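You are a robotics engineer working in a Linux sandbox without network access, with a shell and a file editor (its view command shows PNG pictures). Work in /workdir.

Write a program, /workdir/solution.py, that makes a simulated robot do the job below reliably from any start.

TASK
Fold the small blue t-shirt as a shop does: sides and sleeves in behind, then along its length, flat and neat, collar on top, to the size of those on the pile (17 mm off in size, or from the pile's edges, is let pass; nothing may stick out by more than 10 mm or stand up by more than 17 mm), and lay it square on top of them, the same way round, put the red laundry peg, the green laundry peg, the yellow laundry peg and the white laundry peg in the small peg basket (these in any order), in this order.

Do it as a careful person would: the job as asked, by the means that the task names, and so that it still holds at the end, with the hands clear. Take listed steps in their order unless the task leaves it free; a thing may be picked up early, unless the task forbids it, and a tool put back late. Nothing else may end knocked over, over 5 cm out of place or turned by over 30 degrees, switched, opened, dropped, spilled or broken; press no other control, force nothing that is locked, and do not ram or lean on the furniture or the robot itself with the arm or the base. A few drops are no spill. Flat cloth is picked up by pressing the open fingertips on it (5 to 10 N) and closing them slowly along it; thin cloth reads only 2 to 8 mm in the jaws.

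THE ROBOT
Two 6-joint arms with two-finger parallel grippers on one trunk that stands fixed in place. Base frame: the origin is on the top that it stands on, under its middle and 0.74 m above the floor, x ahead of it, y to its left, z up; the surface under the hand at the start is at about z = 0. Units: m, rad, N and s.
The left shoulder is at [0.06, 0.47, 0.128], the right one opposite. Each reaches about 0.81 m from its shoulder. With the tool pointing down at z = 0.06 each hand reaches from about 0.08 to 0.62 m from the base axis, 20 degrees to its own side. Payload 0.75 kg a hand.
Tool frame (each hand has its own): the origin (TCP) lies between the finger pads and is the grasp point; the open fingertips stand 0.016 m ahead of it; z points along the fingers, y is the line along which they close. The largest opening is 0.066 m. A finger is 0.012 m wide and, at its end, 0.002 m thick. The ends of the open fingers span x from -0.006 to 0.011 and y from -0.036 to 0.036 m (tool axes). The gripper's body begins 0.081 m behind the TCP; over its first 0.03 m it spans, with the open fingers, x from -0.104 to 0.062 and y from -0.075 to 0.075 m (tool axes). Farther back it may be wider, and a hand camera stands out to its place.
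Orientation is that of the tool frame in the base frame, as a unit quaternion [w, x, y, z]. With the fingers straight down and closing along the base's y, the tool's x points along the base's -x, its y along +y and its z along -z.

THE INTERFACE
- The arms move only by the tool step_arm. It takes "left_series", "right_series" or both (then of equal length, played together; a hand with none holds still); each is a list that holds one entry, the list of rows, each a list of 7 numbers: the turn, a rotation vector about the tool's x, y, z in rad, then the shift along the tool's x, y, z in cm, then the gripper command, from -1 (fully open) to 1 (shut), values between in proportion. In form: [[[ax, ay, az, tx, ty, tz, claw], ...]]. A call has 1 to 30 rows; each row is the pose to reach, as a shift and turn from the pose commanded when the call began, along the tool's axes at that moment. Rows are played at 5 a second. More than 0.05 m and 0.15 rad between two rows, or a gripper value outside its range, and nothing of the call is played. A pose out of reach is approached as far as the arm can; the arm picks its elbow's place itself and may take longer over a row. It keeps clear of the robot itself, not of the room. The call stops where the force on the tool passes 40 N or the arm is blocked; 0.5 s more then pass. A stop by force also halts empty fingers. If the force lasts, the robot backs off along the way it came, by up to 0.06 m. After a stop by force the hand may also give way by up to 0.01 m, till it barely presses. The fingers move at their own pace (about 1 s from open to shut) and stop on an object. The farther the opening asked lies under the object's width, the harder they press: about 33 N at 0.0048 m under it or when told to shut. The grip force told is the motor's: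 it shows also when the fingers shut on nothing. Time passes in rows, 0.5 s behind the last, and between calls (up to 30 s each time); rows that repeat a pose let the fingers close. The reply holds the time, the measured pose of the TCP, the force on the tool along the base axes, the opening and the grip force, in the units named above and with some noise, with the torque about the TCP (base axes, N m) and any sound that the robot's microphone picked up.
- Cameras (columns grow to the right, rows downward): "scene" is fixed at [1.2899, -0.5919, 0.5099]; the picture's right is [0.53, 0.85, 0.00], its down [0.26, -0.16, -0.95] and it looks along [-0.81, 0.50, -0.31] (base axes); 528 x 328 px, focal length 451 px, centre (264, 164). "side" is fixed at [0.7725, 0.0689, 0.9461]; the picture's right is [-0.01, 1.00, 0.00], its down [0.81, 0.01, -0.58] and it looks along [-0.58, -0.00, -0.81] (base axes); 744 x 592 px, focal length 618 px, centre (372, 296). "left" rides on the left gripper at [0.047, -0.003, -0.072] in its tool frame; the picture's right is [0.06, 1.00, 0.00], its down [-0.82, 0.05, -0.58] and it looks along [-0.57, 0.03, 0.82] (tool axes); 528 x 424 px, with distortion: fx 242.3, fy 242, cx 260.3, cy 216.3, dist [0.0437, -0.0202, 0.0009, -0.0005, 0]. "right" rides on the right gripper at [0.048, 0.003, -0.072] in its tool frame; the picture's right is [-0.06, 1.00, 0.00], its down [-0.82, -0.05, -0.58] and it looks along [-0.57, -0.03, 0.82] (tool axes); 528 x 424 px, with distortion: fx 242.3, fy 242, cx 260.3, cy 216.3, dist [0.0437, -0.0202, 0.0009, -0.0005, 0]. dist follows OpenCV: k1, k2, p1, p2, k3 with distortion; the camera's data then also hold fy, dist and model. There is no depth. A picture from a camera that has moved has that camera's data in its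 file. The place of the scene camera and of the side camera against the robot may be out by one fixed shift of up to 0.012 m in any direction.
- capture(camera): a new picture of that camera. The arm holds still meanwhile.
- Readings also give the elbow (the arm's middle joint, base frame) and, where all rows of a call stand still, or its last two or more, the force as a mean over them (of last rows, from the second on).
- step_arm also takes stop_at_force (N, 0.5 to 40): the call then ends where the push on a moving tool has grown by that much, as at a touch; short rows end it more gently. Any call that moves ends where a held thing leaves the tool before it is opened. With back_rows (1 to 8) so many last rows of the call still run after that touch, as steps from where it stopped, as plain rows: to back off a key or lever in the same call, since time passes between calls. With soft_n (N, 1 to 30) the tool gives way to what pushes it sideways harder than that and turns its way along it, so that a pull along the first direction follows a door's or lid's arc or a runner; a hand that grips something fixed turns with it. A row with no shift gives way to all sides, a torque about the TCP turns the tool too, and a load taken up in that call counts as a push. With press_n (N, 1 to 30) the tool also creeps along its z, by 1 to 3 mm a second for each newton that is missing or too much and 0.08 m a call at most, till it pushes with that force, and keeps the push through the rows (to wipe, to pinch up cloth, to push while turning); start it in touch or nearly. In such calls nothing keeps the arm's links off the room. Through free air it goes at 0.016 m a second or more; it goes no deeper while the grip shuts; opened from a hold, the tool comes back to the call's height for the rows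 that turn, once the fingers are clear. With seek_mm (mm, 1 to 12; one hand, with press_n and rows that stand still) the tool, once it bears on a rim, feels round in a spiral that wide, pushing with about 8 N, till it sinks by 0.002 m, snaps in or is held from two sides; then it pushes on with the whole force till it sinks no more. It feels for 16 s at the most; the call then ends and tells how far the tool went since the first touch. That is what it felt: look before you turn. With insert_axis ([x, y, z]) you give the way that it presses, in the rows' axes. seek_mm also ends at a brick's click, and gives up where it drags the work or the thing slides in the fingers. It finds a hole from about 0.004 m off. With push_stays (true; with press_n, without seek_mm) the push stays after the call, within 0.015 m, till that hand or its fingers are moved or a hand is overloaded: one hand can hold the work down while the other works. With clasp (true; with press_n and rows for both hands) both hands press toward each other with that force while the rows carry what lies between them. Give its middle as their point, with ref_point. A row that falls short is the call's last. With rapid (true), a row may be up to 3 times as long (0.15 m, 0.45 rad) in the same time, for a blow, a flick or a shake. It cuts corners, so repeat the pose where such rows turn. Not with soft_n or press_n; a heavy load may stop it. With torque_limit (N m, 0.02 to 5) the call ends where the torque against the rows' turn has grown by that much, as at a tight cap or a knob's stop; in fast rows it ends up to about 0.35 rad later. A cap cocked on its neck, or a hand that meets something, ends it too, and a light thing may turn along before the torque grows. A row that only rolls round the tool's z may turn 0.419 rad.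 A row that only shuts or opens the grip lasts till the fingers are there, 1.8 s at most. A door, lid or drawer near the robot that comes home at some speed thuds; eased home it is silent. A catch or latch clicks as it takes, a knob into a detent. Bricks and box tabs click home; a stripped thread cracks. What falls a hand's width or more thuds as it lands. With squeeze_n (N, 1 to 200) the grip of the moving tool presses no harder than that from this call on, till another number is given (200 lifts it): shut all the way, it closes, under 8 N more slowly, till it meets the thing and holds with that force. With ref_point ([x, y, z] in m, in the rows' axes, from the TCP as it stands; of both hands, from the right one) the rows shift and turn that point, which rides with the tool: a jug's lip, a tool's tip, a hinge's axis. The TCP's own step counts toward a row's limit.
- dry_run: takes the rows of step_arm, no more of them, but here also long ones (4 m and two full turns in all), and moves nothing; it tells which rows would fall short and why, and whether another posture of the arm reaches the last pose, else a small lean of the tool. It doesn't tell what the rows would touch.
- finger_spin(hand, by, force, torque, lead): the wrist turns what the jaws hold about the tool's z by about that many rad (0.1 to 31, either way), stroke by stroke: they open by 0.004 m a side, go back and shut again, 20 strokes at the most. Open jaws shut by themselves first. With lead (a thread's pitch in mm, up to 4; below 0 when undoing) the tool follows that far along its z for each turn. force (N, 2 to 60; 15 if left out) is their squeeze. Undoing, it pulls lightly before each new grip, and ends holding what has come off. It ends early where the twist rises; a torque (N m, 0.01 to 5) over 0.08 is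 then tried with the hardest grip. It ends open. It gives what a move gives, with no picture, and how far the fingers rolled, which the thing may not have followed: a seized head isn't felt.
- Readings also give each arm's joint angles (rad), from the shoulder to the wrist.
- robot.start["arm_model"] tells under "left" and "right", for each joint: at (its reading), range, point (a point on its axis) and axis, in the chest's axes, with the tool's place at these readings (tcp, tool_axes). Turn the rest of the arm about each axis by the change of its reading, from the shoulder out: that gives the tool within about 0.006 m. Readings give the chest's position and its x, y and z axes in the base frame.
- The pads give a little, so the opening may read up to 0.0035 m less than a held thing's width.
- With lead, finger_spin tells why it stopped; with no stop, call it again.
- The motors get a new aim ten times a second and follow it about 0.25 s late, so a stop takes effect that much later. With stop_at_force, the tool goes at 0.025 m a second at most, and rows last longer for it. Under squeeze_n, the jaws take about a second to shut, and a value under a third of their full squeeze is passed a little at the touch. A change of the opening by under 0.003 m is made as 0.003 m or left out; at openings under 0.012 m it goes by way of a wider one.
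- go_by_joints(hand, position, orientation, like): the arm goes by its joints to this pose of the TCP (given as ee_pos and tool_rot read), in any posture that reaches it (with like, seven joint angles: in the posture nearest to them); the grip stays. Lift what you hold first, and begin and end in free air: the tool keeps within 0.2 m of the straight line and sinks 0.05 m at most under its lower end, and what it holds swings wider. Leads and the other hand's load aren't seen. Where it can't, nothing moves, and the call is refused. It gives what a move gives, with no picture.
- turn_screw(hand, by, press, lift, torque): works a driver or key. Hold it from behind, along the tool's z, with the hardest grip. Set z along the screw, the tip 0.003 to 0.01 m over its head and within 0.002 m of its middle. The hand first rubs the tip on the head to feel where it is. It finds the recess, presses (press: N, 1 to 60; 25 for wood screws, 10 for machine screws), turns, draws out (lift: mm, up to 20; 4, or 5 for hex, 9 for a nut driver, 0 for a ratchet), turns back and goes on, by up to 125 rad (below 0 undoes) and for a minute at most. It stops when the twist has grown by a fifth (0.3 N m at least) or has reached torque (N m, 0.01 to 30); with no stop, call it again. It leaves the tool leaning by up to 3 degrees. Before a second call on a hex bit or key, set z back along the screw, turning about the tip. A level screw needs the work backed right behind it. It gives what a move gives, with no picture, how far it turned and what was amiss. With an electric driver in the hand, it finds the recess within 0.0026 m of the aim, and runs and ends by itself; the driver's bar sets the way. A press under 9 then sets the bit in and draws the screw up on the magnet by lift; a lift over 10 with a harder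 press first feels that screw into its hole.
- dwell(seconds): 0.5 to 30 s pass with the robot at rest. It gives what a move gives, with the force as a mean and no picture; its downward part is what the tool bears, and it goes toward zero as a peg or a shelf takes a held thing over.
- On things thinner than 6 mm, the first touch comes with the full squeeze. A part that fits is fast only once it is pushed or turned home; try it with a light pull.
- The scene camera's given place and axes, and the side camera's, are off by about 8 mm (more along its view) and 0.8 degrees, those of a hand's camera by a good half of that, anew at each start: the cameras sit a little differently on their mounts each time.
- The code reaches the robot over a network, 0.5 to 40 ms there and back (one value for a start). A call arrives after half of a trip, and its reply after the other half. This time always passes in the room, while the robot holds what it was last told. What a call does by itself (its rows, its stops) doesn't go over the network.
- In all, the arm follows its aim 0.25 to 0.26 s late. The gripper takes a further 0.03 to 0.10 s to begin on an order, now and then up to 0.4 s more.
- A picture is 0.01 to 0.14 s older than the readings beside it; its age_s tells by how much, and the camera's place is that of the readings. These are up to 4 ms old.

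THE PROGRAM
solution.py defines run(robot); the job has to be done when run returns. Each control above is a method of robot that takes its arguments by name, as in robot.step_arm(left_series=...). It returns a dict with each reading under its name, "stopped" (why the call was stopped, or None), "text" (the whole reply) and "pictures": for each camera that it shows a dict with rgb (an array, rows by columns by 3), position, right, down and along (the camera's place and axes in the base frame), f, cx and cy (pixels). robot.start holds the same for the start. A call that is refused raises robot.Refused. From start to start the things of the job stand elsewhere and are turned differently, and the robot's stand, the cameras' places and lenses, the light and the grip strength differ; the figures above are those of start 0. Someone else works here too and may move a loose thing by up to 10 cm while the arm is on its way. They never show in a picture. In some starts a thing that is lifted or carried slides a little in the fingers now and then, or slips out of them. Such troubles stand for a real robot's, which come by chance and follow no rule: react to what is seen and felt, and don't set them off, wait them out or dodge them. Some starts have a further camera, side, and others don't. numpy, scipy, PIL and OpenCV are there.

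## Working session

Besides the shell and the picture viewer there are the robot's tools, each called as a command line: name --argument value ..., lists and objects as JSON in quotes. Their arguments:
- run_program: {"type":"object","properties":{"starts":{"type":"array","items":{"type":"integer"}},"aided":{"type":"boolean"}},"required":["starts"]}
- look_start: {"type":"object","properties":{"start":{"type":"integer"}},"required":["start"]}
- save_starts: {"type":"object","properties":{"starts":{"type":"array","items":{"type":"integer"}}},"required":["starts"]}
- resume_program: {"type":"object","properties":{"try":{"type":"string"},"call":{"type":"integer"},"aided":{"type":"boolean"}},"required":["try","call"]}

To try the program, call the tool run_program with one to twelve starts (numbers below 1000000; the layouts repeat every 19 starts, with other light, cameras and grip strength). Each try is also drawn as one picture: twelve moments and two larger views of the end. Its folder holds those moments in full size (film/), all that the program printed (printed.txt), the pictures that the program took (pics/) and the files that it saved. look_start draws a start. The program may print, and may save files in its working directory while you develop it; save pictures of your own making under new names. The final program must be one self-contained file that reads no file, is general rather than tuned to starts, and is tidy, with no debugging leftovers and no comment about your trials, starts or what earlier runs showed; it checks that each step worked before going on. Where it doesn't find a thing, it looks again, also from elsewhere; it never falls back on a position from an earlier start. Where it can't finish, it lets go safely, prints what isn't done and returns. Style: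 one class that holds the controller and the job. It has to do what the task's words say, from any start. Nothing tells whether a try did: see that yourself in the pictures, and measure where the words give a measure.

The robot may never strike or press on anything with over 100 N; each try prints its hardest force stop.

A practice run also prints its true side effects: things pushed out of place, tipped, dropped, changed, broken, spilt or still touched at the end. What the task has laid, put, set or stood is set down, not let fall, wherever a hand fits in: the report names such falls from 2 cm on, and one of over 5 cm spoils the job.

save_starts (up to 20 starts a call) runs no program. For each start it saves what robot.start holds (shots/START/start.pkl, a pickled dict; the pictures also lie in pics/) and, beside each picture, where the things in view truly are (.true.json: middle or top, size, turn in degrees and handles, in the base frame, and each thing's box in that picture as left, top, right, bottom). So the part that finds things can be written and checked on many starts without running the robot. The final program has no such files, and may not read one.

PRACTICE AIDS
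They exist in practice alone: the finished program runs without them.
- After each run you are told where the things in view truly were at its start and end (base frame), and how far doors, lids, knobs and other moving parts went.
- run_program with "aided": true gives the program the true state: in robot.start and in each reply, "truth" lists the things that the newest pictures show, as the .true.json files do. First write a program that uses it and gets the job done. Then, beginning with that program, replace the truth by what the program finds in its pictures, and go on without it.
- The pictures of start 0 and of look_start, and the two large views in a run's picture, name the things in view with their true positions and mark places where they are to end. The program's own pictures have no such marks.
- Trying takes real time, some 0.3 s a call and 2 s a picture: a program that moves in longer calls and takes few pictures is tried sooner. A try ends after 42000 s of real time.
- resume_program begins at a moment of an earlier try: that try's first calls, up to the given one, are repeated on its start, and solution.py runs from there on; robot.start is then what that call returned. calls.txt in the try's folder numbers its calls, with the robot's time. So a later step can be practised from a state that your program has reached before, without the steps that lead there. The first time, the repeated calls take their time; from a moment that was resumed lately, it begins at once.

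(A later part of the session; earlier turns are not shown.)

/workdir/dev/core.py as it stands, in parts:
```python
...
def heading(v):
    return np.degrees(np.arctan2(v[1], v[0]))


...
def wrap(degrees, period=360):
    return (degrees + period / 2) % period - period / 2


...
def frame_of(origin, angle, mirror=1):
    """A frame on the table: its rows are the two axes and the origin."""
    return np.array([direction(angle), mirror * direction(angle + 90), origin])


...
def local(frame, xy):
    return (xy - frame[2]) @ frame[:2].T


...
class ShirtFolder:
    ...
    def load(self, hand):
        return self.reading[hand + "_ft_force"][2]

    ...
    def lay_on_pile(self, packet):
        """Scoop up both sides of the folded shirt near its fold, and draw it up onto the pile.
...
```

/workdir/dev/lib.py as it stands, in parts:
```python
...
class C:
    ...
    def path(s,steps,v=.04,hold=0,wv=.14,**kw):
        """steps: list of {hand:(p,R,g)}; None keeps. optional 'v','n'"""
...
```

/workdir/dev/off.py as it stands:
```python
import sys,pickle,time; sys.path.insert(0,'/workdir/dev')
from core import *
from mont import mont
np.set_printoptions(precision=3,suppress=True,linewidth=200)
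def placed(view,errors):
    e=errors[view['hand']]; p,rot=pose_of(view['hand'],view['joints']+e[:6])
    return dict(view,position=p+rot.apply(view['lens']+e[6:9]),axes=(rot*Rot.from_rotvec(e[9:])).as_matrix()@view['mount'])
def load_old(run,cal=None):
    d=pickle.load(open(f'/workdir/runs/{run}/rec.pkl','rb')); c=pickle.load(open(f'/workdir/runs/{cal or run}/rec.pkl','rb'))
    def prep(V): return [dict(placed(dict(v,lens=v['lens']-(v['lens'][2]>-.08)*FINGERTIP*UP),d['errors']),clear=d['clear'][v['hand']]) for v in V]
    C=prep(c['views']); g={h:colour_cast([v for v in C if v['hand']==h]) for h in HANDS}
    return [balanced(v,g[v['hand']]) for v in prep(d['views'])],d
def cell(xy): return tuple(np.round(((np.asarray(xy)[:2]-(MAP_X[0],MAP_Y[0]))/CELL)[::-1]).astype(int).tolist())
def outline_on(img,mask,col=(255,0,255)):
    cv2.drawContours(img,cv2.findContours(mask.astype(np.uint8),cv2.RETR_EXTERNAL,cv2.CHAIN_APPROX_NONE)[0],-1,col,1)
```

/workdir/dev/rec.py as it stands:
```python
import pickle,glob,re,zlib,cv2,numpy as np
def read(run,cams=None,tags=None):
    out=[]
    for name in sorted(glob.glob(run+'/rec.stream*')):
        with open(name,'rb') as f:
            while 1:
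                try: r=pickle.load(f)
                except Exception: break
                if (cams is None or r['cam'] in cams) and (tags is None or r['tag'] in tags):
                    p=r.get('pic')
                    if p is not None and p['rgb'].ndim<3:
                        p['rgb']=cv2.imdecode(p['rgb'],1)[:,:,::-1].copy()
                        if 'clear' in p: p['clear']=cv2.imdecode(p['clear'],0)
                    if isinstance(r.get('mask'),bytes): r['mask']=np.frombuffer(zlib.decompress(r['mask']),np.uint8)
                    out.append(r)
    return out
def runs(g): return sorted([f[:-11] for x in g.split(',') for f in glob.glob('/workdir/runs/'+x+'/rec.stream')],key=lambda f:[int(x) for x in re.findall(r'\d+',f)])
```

View /workdir/dev/a.png

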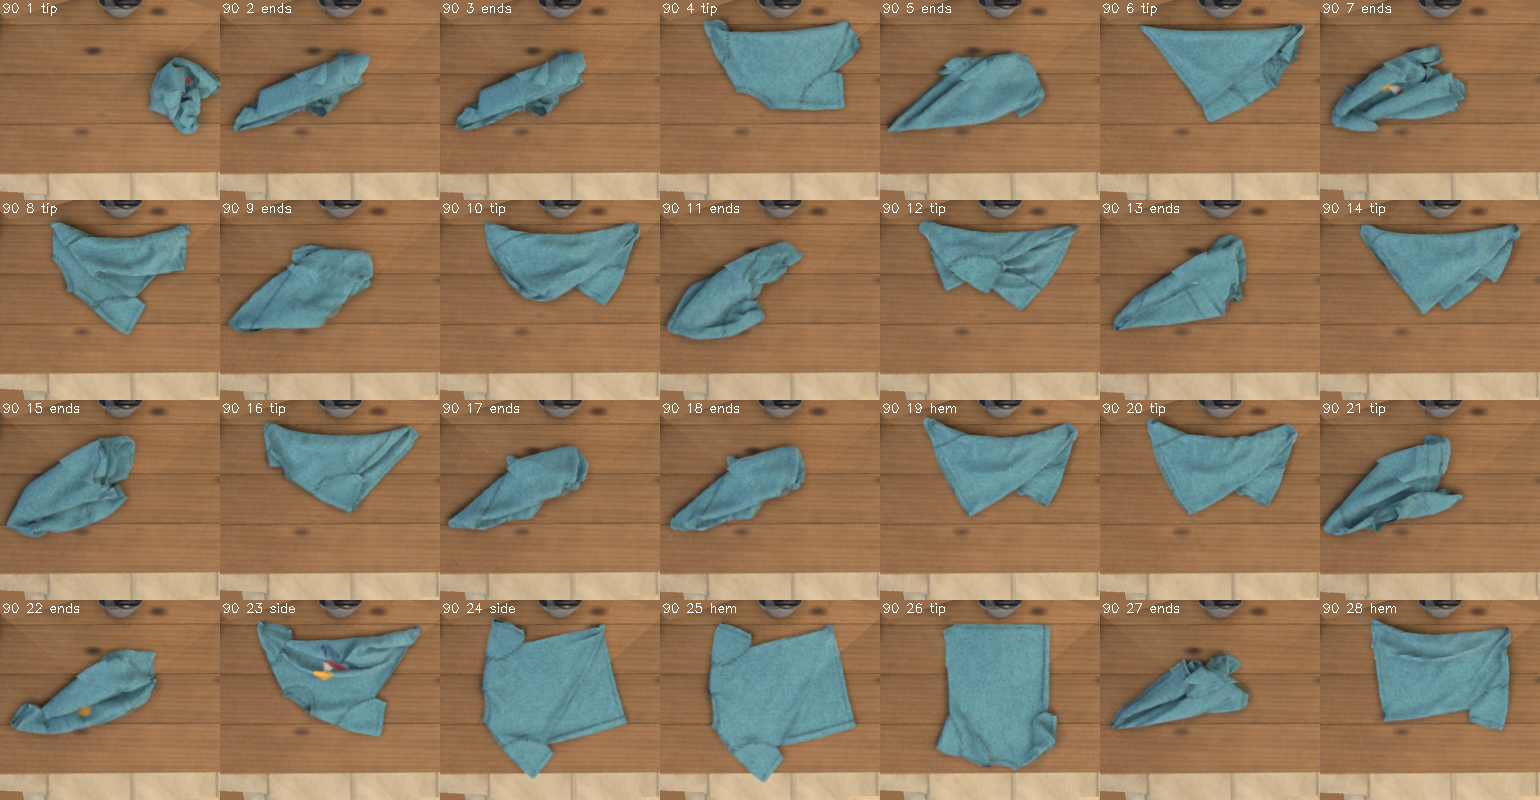

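```bash
cd /workdir/dev; python m.py 190 033_start89 8 0:48
```

```text
(no output)
```

View /workdir/dev/a.png

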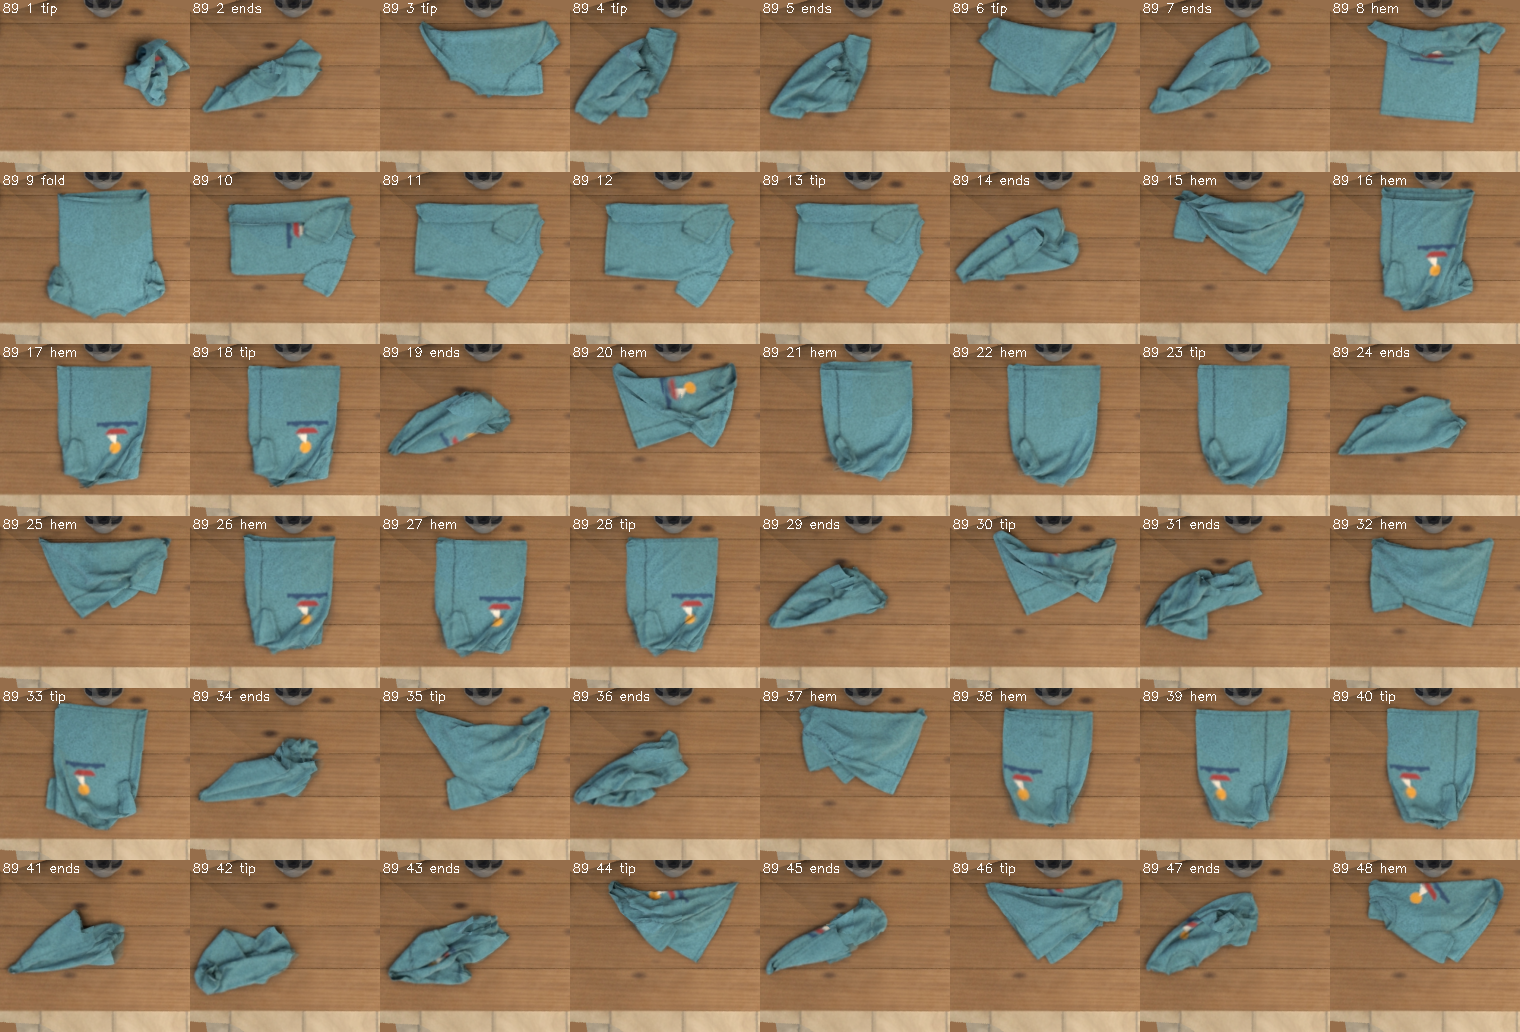

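```bash
cd /workdir/dev; grep -n "!! fold_second\|!! spread\|!! see_\|!! turn\|!! fold_len\|^fold_and_stack:" ../runs/033_start*/log.txt | cut -c14-150 | grep -v "out of reach\|ended early" | head -30; python m.py 190 033_start87,033_start91 8 0:32 c
```

```text
tart87/log.txt:425:fold_and_stack: it is not of the pile's size, something sticks out
tart88/log.txt:462:fold_and_stack: it is not of the pile's size
tart89/log.txt:256:!! fold_second_side1: Spoilt the first side is not folded flat
tart89/log.txt:262:fold_and_stack: the first side is not folded flat
tart89/log.txt:609:!! spread_shirt2: Spoilt the shirt does not come flat
tart89/log.txt:611:fold_and_stack: the shirt does not come flat
tart89/log.txt:955:!! spread_shirt3: Spoilt the shirt does not come flat
tart89/log.txt:957:fold_and_stack: the shirt does not come flat
tart89/log.txt:1354:fold_and_stack: it is not of the pile's size
tart90/log.txt:426:!! spread_shirt1: Spoilt the shirt does not come flat
tart90/log.txt:428:fold_and_stack: the shirt does not come flat
tart92/log.txt:434:!! spread_shirt1: Spoilt the shirt does not come flat
tart92/log.txt:436:fold_and_stack: the shirt does not come flat
tart92/log.txt:801:fold_and_stack: it is not of the pile's size
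tart93/log.txt:385:fold_and_stack: it is not of the pile's size, something sticks out
tart94/log.txt:430:fold_and_stack: it is not of the pile's size
tart95/log.txt:367:fold_and_stack: it is not of the pile's size, it is not square on the pile
tart96/log.txt:1829:!! see_packet12: TimeoutError 
```

View /workdir/dev/a.png

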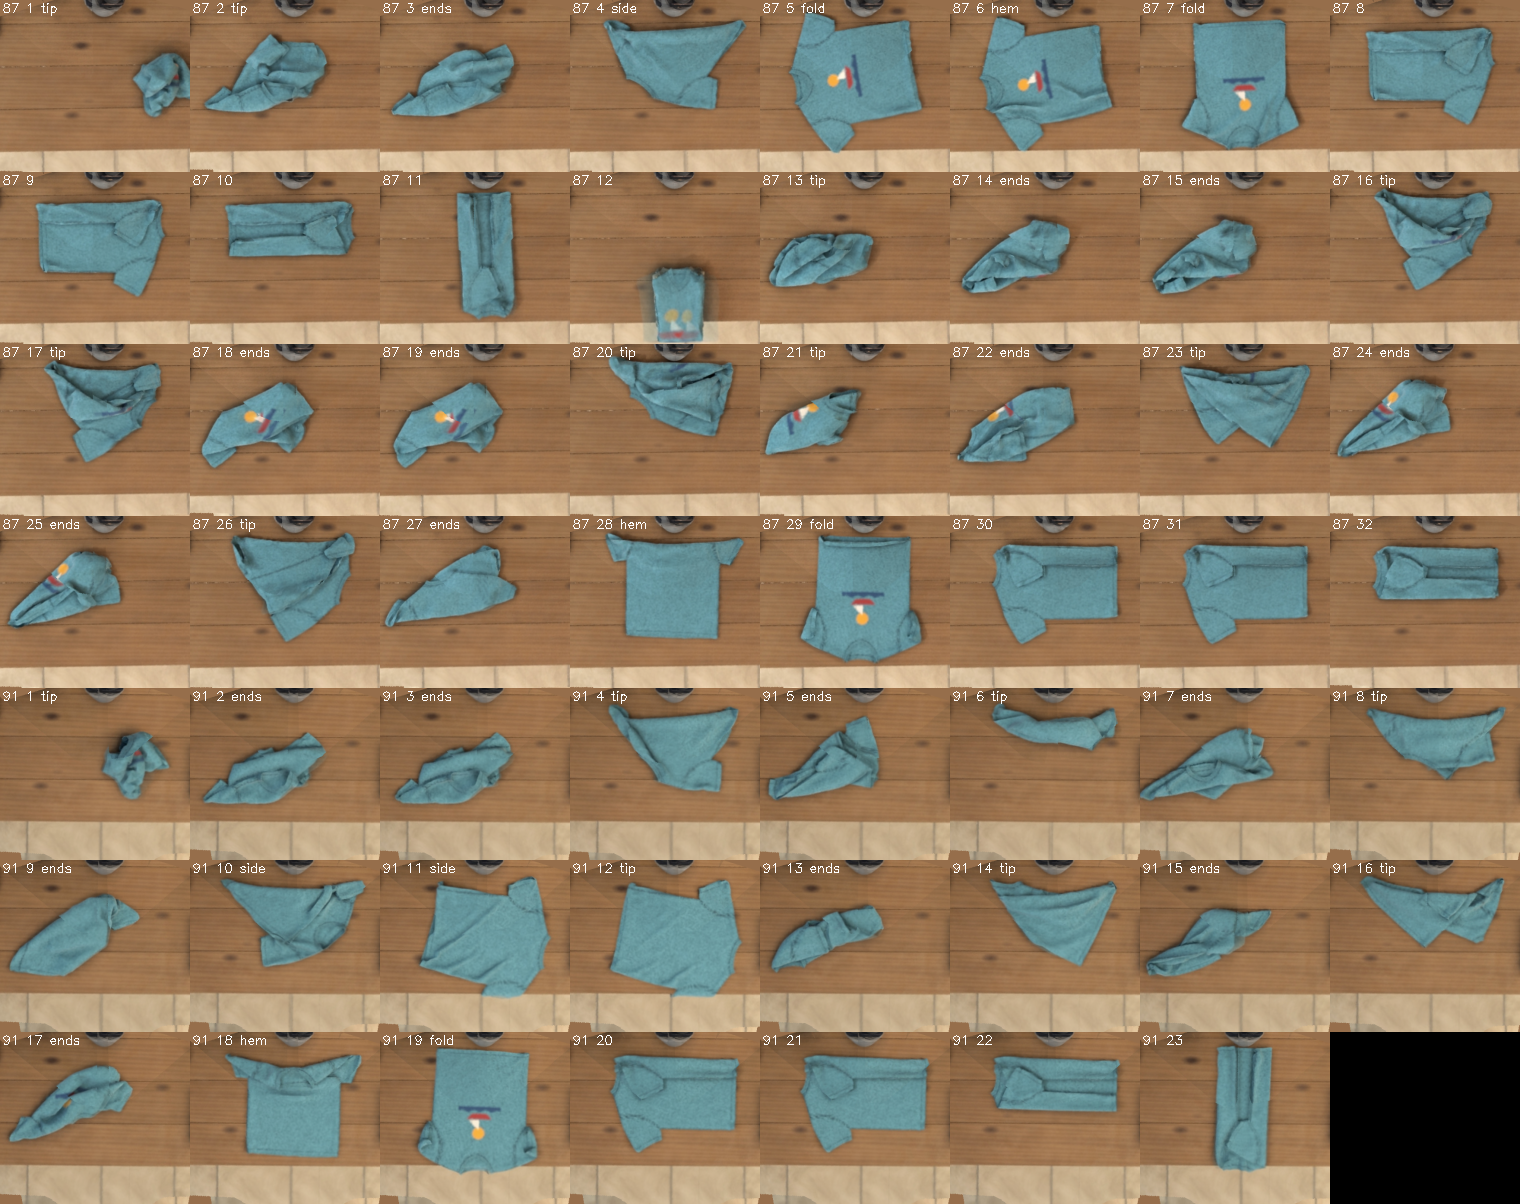

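```bash
cd /workdir/dev; cat > t37.py <<'E'
import sys,re,glob; sys.path.insert(0,'/workdir/dev')
from core import *
for f in sorted(glob.glob('/workdir/runs/'+sys.argv[1]+'/log.txt')):
    pile=None; on_=None; tab=None; out=[]; fresh=False
    for l in open(f):
        m=re.match(r'<< pile frame\[(-?\d+),(-?\d+)\]@(\S+)',l)
        if m: pile=frame_of((int(m[1])/1e3,int(m[2])/1e3),float(m[3]))
        if l.startswith('ONPILE'): on_=re.search(r'(\[\[.*\]\]) neck (\S+) top (\S+)',l)
        m=re.match(r'>> lay_on_pile.*Pframe\S+@(\S+) (\S+)',l)
        if m: tab=m[2]+'@'+m[1]
        m=re.match(r'<< smooth\d+ Pframe\[(-?\d+),(-?\d+)\]@(\S+) \[(\d+),(\d+)\] heights\[(.*)\] out(\d+)',l)
        if m and on_:
            c=local(pile,np.array([int(m[1]),int(m[2])])/1e3)*1e3; T=np.array(eval(on_[1])); h=eval(m[6])
            e=T[1]-T[0]; a=wrap(heading(e),90); sz=sorted([np.linalg.norm(T[1]-T[0]),np.linalg.norm(T[2]-T[1])])[::-1]
            print(f[-10:-8],'tab',tab,'| own c',c.round().astype(int),'a%.1f'%wrap(float(m[3])-heading(pile[0])),m[4],m[5],'up',h[-1]-h[1],'out',m[7],'| true c',T.mean(0).round().astype(int),'a%.1f'%a,np.round(sz).astype(int),'top',on_[3]); on_=None
E
python t37.py '033*'
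```

```text
86 tab [228,183]@3.0 | own c [-3 -1] a0.7 236 204 up 7 out 9 | true c [ 6 -1] a2.7 [201 171] top 0.074
87 tab [225,189]@5.2 | own c [-2 -4] a-0.4 229 205 up 8 out 10 | true c [ 8 -4] a-1.6 [204 181] top 0.075
87 tab [227,182]@-1.7 | own c [ 0 -2] a1.4 226 197 up 10 out 7 | true c [ 4 -4] a4.0 [200 170] top 0.078
88 tab [226,189]@0.7 | own c [-5  0] a-0.6 231 204 up 7 out 6 | true c [2 1] a1.0 [198 177] top 0.074
89 tab [229,191]@4.6 | own c [-2  0] a-0.6 232 208 up 8 out 10 | true c [10 -2] a2.1 [210 166] top 0.075
90 tab [228,183]@-1.9 | own c [-1 -6] a2.3 233 196 up 9 out 6 | true c [ 7 -7] a2.1 [217 167] top 0.074
91 tab [240,185]@-1.0 | own c [-2  1] a0.1 238 197 up 10 out 8 | true c [ 5 -1] a0.3 [218 172] top 0.076
92 tab [229,190]@1.4 | own c [-2  0] a0.1 230 205 up 9 out 9 | true c [3 2] a2.3 [205 171] top 0.073
93 tab [232,184]@2.0 | own c [3 1] a0.6 227 205 up 9 out 11 | true c [10  0] a1.7 [207 172] top 0.073
94 tab [224,195]@2.3 | own c [ 0 -3] a-1.4 223 204 up 7 out 7 | true c [ 7 -5] a0.0 [206 175] top 0.076
95 tab [231,193]@-1.5 | own c [-1 -4] a0.6 232 210 up 9 out 9 | true c [ 9 -2] a2.3 [205 171] top 0.075
97 tab [227,189]@3.3 | own c [-3 -2] a-0.6 230 200 up 9 out 7 | true c [ 6 -3] a-0.3 [205 181] top 0.074
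```

```bash
cd /workdir/dev; python w.py 300 033_start86,033_start90,033_start91,033_start97,033_start88,033_start92,033_start94,033_start95 stack1:p 4; cat ba.py | head -30
```

```text
# ba.py runs : last table view and first/last pile view of each transfer
import sys; sys.path.insert(0,'/workdir/dev')
from off import *
import rec as REC
ims=[]
for run in REC.runs(sys.argv[1]):
    cur=None; G={}
    for r in REC.read(run,('mark','view')):
        if r['cam']=='mark': cur=r['tag']
        elif cur and cur!='end': G.setdefault(cur,[]).append(r)
    tags=list(G)
    for a,b in zip(tags,tags[1:]):
        if a[0]=='p' and b[0]=='s':
            for t in (a,b):
                V=[r['pic'] for r in G[t]]; fl=.042*(t[0]=='s'); m=silhouette(V,fl+.015,is_blue,MAP_X[:,None]+0*MAP_Y>0); f,size=rectangle_of(points_of(m),0); c=f[2]
                xs,ys=np.arange(c[0]-.135,c[0]+.135,.001),np.arange(c[1]-.125,c[1]+.125,.001)
                P,S=zip(*(top_view(v,fl+.018,xs,ys) for v in V)); S=np.array(S)[...,None]; i=((np.array(P)*S).sum(0)/np.maximum(S.sum(0),1)).astype(np.uint8)[:,:,::-1].copy()
                cv2.putText(i,f'{run[-2:]} {t} {np.round(size*1000).astype(int)}',(2,12),0,.45,(255,255,255),1); ims.append(i[:270,:250])
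mont(ims,6,'/workdir/dev/a.png')
```

View /workdir/dev/a.png

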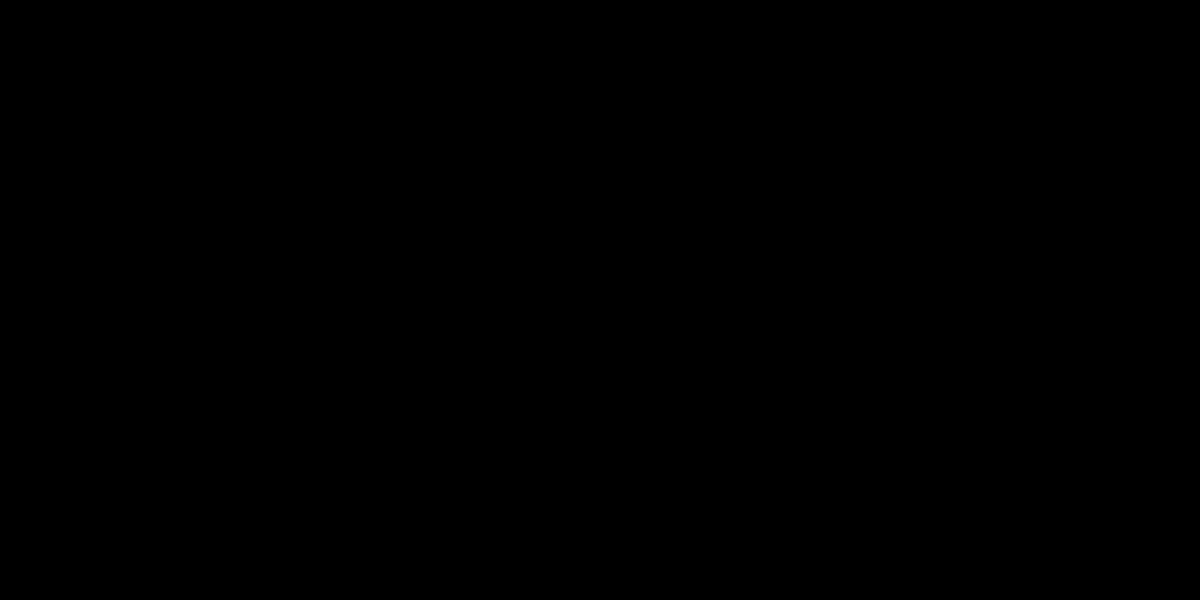

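```bash
cd /workdir/dev; python w.py 300 033_start86,033_start90,033_start91,033_start97,033_start88,033_start92,033_start94,033_start95 lay_on_pile1:p 4; grep -h ONPILE ../runs/033_start{86,90,91,97}/log.txt | cut -c1-250; cat ../shots/*/*side.true.json 2>/dev/null | python -c "
import sys,json
t=sys.stdin.read(); i=t.find('folded yellow'); print(t[i-50:i+600].replace('\n','').replace('  ',''))"
```

```text
ONPILE stack4 [[110,-83],[103,88],[-113,83],[-91,-108]] neck [-117,-6] top 0.077 yellow [0.447, 0.013, 0.031] 91.0 cream ('[-14,-2]', 0.0)
ONPILE stack5 [[110,-83],[102,88],[-99,99],[-91,-109]] neck [-116,-6] top 0.074 yellow [0.447, 0.013, 0.031] 91.0 cream ('[-14,-2]', 0.0)
ONPILE stack6 [[101,89],[-100,99],[-95,-106],[111,-82]] neck [-117,-5] top 0.073 yellow [0.333, 0.538, 0.031] 68.0 cream ('[-4,-1]', 0.0)
ONPILE stack4 [[114,-82],[108,84],[-106,80],[-84,-105]] neck [-105,-21] top 0.079 yellow [0.444, -0.001, 0.031] 91.0 cream ('[-13,-2]', 0.0)
ONPILE stack5 [[114,-83],[108,84],[-109,76],[-84,-106]] neck [-107,-21] top 0.074 yellow [0.444, -0.001, 0.031] 91.0 cream ('[-13,-2]', 0.0)
ONPILE stack6 [[107,84],[-110,76],[-87,-104],[112,-85]] neck [-107,-20] top 0.075 yellow [0.319, 0.578, 0.031] 84.0 cream ('[-8,4]', 0.0)
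ONPILE stack3 [[114,-84],[113,88],[-105,91],[-102,-100]] neck [-116,-13] top 0.076 yellow [0.419, 0.01, 0.031] 92.0 cream ('[-13,-3]', 0.0)
ONPILE stack4 [[115,-84],[114,88],[-106,90],[-101,-100]] neck [-115,-13] top 0.074 yellow [0.303, 0.401, 0.031] 87.0 cream ('[-7,3]', -1.0)
ONPILE stack6 [[105,-88],[107,92],[-98,91],[-86,-106]] neck [-107,-21] top 0.078 yellow [0.447, 0.02, 0.031] 92.0 cream ('[-14,-3]', 0.0)
ONPILE stack7 [[106,-89],[107,92],[-98,91],[-88,-106]] neck [-105,-22] top 0.075 yellow [0.447, 0.02, 0.031] 92.0 cream ('[-14,-3]', 0.0)
ONPILE stack8 [[106,-89],[107,92],[-98,91],[-89,-106]] neck [-106,-21] top 0.074 yellow [0.447, 0.02, 0.031] 92.0 cream ('[-14,-3]', 0.0)
ONPILE stack9 [[109,91],[-97,92],[-92,-105],[105,-91]] neck [-107,-20] top 0.074 yellow [0.32, 0.541, 0.031] 59.0 cream ('[-4,-3]', -1.0)
```

View /workdir/dev/a.png

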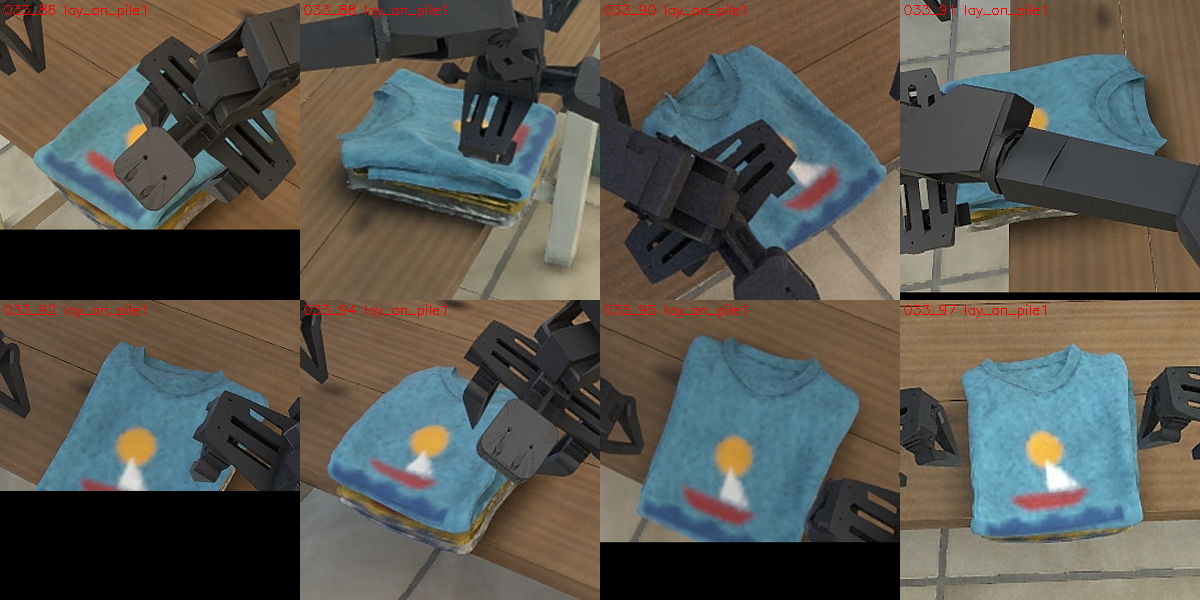

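```bash
cd /workdir/dev; python t36.py '033*'; cat fake.py; cat ed.py; python - <<'E'
import pickle,sys
sys.path.insert(0,'/workdir/dev')
from core import *
for n,front,pile in pickle.load(open('piles.pkl','rb'))[:19]: print(n,'%.3f'%front,np.round(pile[2]*100).astype(int),'%.0f'%heading(pile[0]),end=' | ')
E
```

```text
(1, 0) 12 
 [[ 1.01  0.69  2.74 16.13]
 [ 0.07  1.38  2.02  8.81]
 [-0.   -0.1   0.23 -1.66]] res [1.9 3.4 0.3] in sd [31.  4.  1.  0.]
(-1, 0) 7 
 [[ 1.06  0.61 -0.23 -2.37]
 [-0.08 -0.23 -0.54  2.1 ]
 [ 0.02 -0.21  1.27 -2.21]] res [2.5 1.  0.4] in sd [38.  4.  6.  0.]
(0, 1) 55 
 [[ 1.03 -0.1   0.1  -8.09]
 [ 0.01  0.12 -0.15  0.11]
 [-0.    0.02  1.   -1.84]] res [2.7 1.5 0.6] in sd [50. 15.  7.  0.]
(0, -1) 54 
 [[ 1.    0.02  0.24 -6.3 ]
 [-0.01  0.24  0.02 -2.35]
 [-0.   -0.    0.98  2.78]] res [2.1 2.4 0.6] in sd [45. 22.  8.  0.]
"""kinematic dry run of the job over the 19 layouts with scripted cloth"""
import sys,json,glob,traceback; sys.path.insert(0,'/workdir/dev')
import core; from core import *
np.set_printoptions(precision=3,suppress=True,linewidth=200)
from off import cell,mont
ims=[]
def truth(n):
    T={}
    for f in glob.glob(f'/workdir/shots/{n}/pics/*.true.json'):
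        d=json.load(open(f)); d=d if isinstance(d,list) else next(v for v in d.values() if isinstance(v,list))
        for t in d:
            if 'centre' in t: T[t['name']]=t
    T.setdefault('folded yellow t-shirt',dict(centre=[.27+.005*n,.56-.012*n,0],yaw=90+[-30,18,0][n%3]))
    return T
class Robot:
    class Refused(Exception): pass
    def __init__(s):
        s.P={LEFT:(np.array([.396,.469,.19]),tool(0)),RIGHT:(np.array([.28,-.31,.34]),tool(0))}; s.w={h:.066 for h in HANDS}; s.held=.003; s.clock=0; s.worst={}; s.where={}; s.tag=''; s.start=s.reply()
    def reply(s):
        r=dict(stopped=None,text='',clock=s.clock)
        for h in HANDS:
            p,rot=s.P[h]; x,y,z,w=rot.as_quat(); low=p[2]-abs(rot.apply([0,1,0])[2])*s.w[h]/2
            r.update({h+'_ee_pos':p-FINGERTIP*rot.apply(UP),h+'_tool_rot':np.array([w,x,y,z]),h+'_gripper_width':s.w[h],h+'_gripper_force':0,h+'_ft_force':np.array([0,0,max(0,2500*(.003-low))]),h+'_joint angles':np.zeros(7)})
        return r
    def go_by_joints(s,**k): return s.reply()
    def step_arm(s,rapid=False,stop_at_force=None,press_n=None,**k):
        for key,(rows,) in k.items():
            h=key[:-7]; p0,r0=s.P[h]; t0=p0-FINGERTIP*r0.apply(UP); last=np.zeros(6); assert len(rows)<=30
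            for row in rows:
                row=np.array(row); sc=3 if rapid else 1
                assert np.linalg.norm(row[3:6]-last[3:])<=5*sc,('shift',s.tag); assert (Rot.from_rotvec(last[:3]).inv()*Rot.from_rotvec(row[:3])).magnitude()<=.15*sc,('turn',s.tag); last=row[:6]
                rot=r0*Rot.from_rotvec(row[:3]); p=t0+r0.apply(row[3:6]/100)+FINGERTIP*rot.apply(UP); s.check(h,p,rot)
            s.P[h]=p,rot; s.w[h]=max(s.held,(1-row[6])*.033)
        s.clock+=len(rows)*.2+.5
        if min(np.linalg.norm(a-b)-ra-rb for a,ra in zip(balls_of(*s.P[LEFT]),HAND_BALLS[:,3]) for b,rb in zip(balls_of(*s.P[RIGHT]),HAND_BALLS[:,3]))<.01: s.worst[s.tag,'both','hands']=1
        return s.reply()
    def check(s,h,p,rot):
        for k,v in limits(h,p,rot).items():
            if v>s.worst.get((s.tag,h[0],k),0): s.worst[s.tag,h[0],k]=round(float(v),3); s.where[s.tag,h[0],k]=np.round(p,2).tolist(),np.round(stance_of(h,p,rot)).tolist()
def limits(h,p,rot):
    q,span=joints_of(h,p,rot); B=balls_of(p,rot); R=HAND_BALLS[:,3]; w,sh=B[-1,:2],SHOULDER[h][:2]; f=np.clip(-(w-sh)@sh/((w-sh)@(w-sh)),0,1)
    return dict(span=span-.59,near=.18-span,pitchlo=.15-q[4],pitchhi=q[4]-2.17,twist=abs(q[3])-2.2,roll=abs(q[5])-2.98,mast=(R+.028-np.hypot(B[:,0],B[:,1])).max(),arm=.06-np.linalg.norm(sh+f*(w-sh)),table=(R-B[:,2]).max(),
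                basket=((R+.053-B[:,2])*(np.linalg.norm(B[:,:2]-BASKET_PARK,axis=1)<.095+R*.7)).max())
def poly(P):
    m=np.zeros((len(MAP_X),len(MAP_Y)),np.uint8); cv2.fillPoly(m,[np.round((P-(MAP_X[0],MAP_Y[0]))/CELL)[:,::-1].astype(np.int32)],1); return m>0
class Fake(ShirtFolder):
    def __init__(s,n):
        s.n=n; s.T=truth(n); super().__init__(Robot()); s.friction={h:np.zeros(6)+1e-9 for h in HANDS}; s.sag={h:np.zeros(6) for h in HANDS}; s.log=[]
        s.pegs={c:(np.array(s.T[c+' laundry peg']['centre'][:2]),s.T[c+' laundry peg']['yaw']) for c in PEG_COLOURS}; s.bk=np.array(s.T['small peg basket']['centre'][:2])
        s.F=frame_of(s.T['small blue t-shirt']['centre'][:2],0); s.shape=np.array([(0,-.11),(.04,-.1),(.12,0),(.05,.1),(-.08,.03)]); s.up=n%2==0; s.k=0
        core.find_peg=lambda pic,c,*a: s.pegs[c]; core.mosaic=lambda *a: np.zeros((len(MAP_X),len(MAP_Y),3),np.uint8); core.find_basket=lambda *a: s.bk.copy(); core.print_on=lambda *a: [0]*500*s.up
    def attempt(s,step,*a,**k):
        old=s.robot.tag; s.robot.tag=step.__name__
        try: return step(*a)
        finally: s.robot.tag=old
    def look(s,h): return None
    def calibrate(s): s.front=[.466,.5,.535][s.n%3]; s.table=(MAP_X[:,None]<s.front+.03)&(MAP_Y>-.56); s.travel({h:viewpoint(h,*STAND_BY) for h in HANDS})
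    def locate_pile(s):
        t=s.T['folded yellow t-shirt']; s.pile=frame_of(t['centre'][:2],wrap(t['yaw']-90,180)); s.peek(LEFT,s.pile[2],.3)
    def release(s,*a): s.at={h:s.aim[h][0][:2] for h in HANDS}; super().release(*a)
    def follow(s,*st,**k):
        if s.robot.tag=='move_basket' and s.opening[RIGHT]==0: s.bk=s.aim[RIGHT][0][:2]-.078*direction(20)
        super().follow(*st,**k)
        if s.robot.tag=='turn_strip' and s.opening[RIGHT]==0 and .009<s.aim[RIGHT][0][2]<.011: s.at={h:s.aim[h][0][:2] for h in HANDS}; s.rigid()
    def pick_peg(s,c,*a): s.c=c; s.robot.held=.016; return super().pick_peg(c,*a)
    def set_peg_down(s,held,spot,angle,**k): super().set_peg_down(held,spot,angle,**k); s.pegs[s.c]=(spot,angle); s.robot.held=.003
    def see_shirt(s,z=0):
        s.survey(); m=poly(on(s.F,*s.shape.T))&s.table; i=np.dstack([m*200]*3).astype(np.uint8); ims.append(i); return None,m
    def corner_hold(s,f,mis,*a):
        for xy,e in zip(on(f,*OUTLINE.T),mis): cv2.circle(ims[-1],cell(xy),3,(0,255,0) if abs(e)<.009 else (0,0,255),-1)
        return super().corner_hold(f,mis,*a)
    def pinch(s,g,*a): super().pinch(g,*a); s.g={h:local(s.F,s.aim[h][0][:2]) for h in g}
    def rigid(s,far=None):
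        a,b=s.g[LEFT],s.g[RIGHT]; A,B=s.at[LEFT],s.at[RIGHT]; old=np.linalg.det(s.F[:2])
        for m in ([round(old)] if far is None else (1,-1)):
            F=frame_of((0,0),heading(A-B)-m*heading(a-b),m); F[2]=(A+B)/2-on(F,*(a+b)/2)
            if far is None or on(F,*far)[0]>(A+B)[0]/2: break
        s.up^=bool(m!=round(old)); s.F=F
    def hang_out(s,p): s.log.append('hang'); super().hang_out(p); s.F=frame_of((.19,.08),heading((.2,-.435))); s.shape=np.array([(0,0),(.1,.08),(.47,0),(.12,-.08)])
    def lay_out(s,*a):
        super().lay_out(*a); s.k+=1
        if s.k==1:
            s.log.append('ends'); m=1 if s.n%4<2 else -1
            if s.n%5<3: s.g={LEFT:np.array([.01,.145]),RIGHT:np.array([.33,-.21])}; s.shape=np.vstack([SHIRT[:10],[(.22,-.12)]])
            else: s.g={LEFT:np.array([.33,.21]),RIGHT:np.array([.33,-.21])}; s.shape=np.clip(SHIRT,-1,(.35,1))
            if m<0: s.g={LEFT:s.g[RIGHT],RIGHT:s.g[LEFT]}
            s.rigid((.335,.232) if s.n%5<3 else (0,0))
        else: s.log.append({True:'hem',False:'side' if max(g[0] for g in s.g.values())<.36 else 'fold'}[bool(max(g[0] for g in s.g.values())<.1)]); s.rigid((.218,0)); s.shape=SHIRT
    def fold_first_side(s,f):
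        ok=super().fold_first_side(f)
        if ok: s.shape=narrowed(-.0945,1)*(1,-np.sign(s.g[LEFT][1]))
        return ok
    def fold_second_side(s): super().fold_second_side(); s.shape=narrowed(-.092,.092)
    def fold_length(s):
        super().fold_length(); e=s.ends; s.F=frame_of((e-.044,0),0); s.shape=np.array([(0,-.092),(0,.092),(.224,.092),(.224,-.092)]); s.log.append(f'packet x {e-.044:.3f}')
    def check_grip(s,*h): s.ends=s.aim[LEFT][0][0]; super().check_grip(*h)
if __name__=='__main__':
  for n in (map(int,sys.argv[1:]) if sys.argv[1:] else range(19)):
    c=Fake(n)
    try: c.do_job()
    except Exception as e: print(n,'FAIL',repr(e),traceback.extract_tb(e.__traceback__)[-1].lineno)
    print(n,'front',c.front,'t',round(c.robot.clock),*c.log,'|',*[f'{k[0][:6]}.{k[1]}.{k[2]} {v} {c.robot.where.get(k)}'.replace(', ',',').replace('.0,',',') for k,v in c.robot.worst.items() if v>.005])
  mont([cv2.resize(i[100:,180:700],None,fx=.3,fy=.3,interpolation=cv2.INTER_AREA) for i in ims[:40]],10,'a.png')
def sub(f,*pairs):
    f='/workdir/dev/'+f; s=open(f).read()
    for a,b in pairs:
        assert s.count(a)>=1,(f,a); s=s.replace(a,b)
    open(f,'w').write(s)
def between(f,a,b,new):
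    f='/workdir/dev/'+f; s=open(f).read(); i=s.index(a); j=s.index(b,i) if b else len(s); open(f,'w').write(s[:i]+new+s[j:])
A,B,C,D='parts/a_geo.py','parts/b_vis.py','parts/c_ctl.py','parts/d_job.py'
38 0.513 [31 52] 4 | 39 0.522 [32 43] 3 | 40 0.508 [30 54] -30 | 41 0.513 [35 48] 11 | 43 0.513 [30 37] -0 | 44 0.519 [31 57] -26 | 45 0.513 [33 40] -2 | 46 0.472 [30 39] -2 | 47 0.522 [34 58] 14 | 48 0.520 [32 54] -20 | 49 0.525 [30 46] 18 | 50 0.519 [32 52] -0 | 51 0.525 [36 50] 2 | 52 0.517 [31 58] -6 | 53 0.466 [30 40] -5 | 54 0.516 [31 40] -14 | 55 0.522 [33 59] 20 | 56 0.519 [26 32] -10 | 57 0.513 [31 53] 5 | 
```

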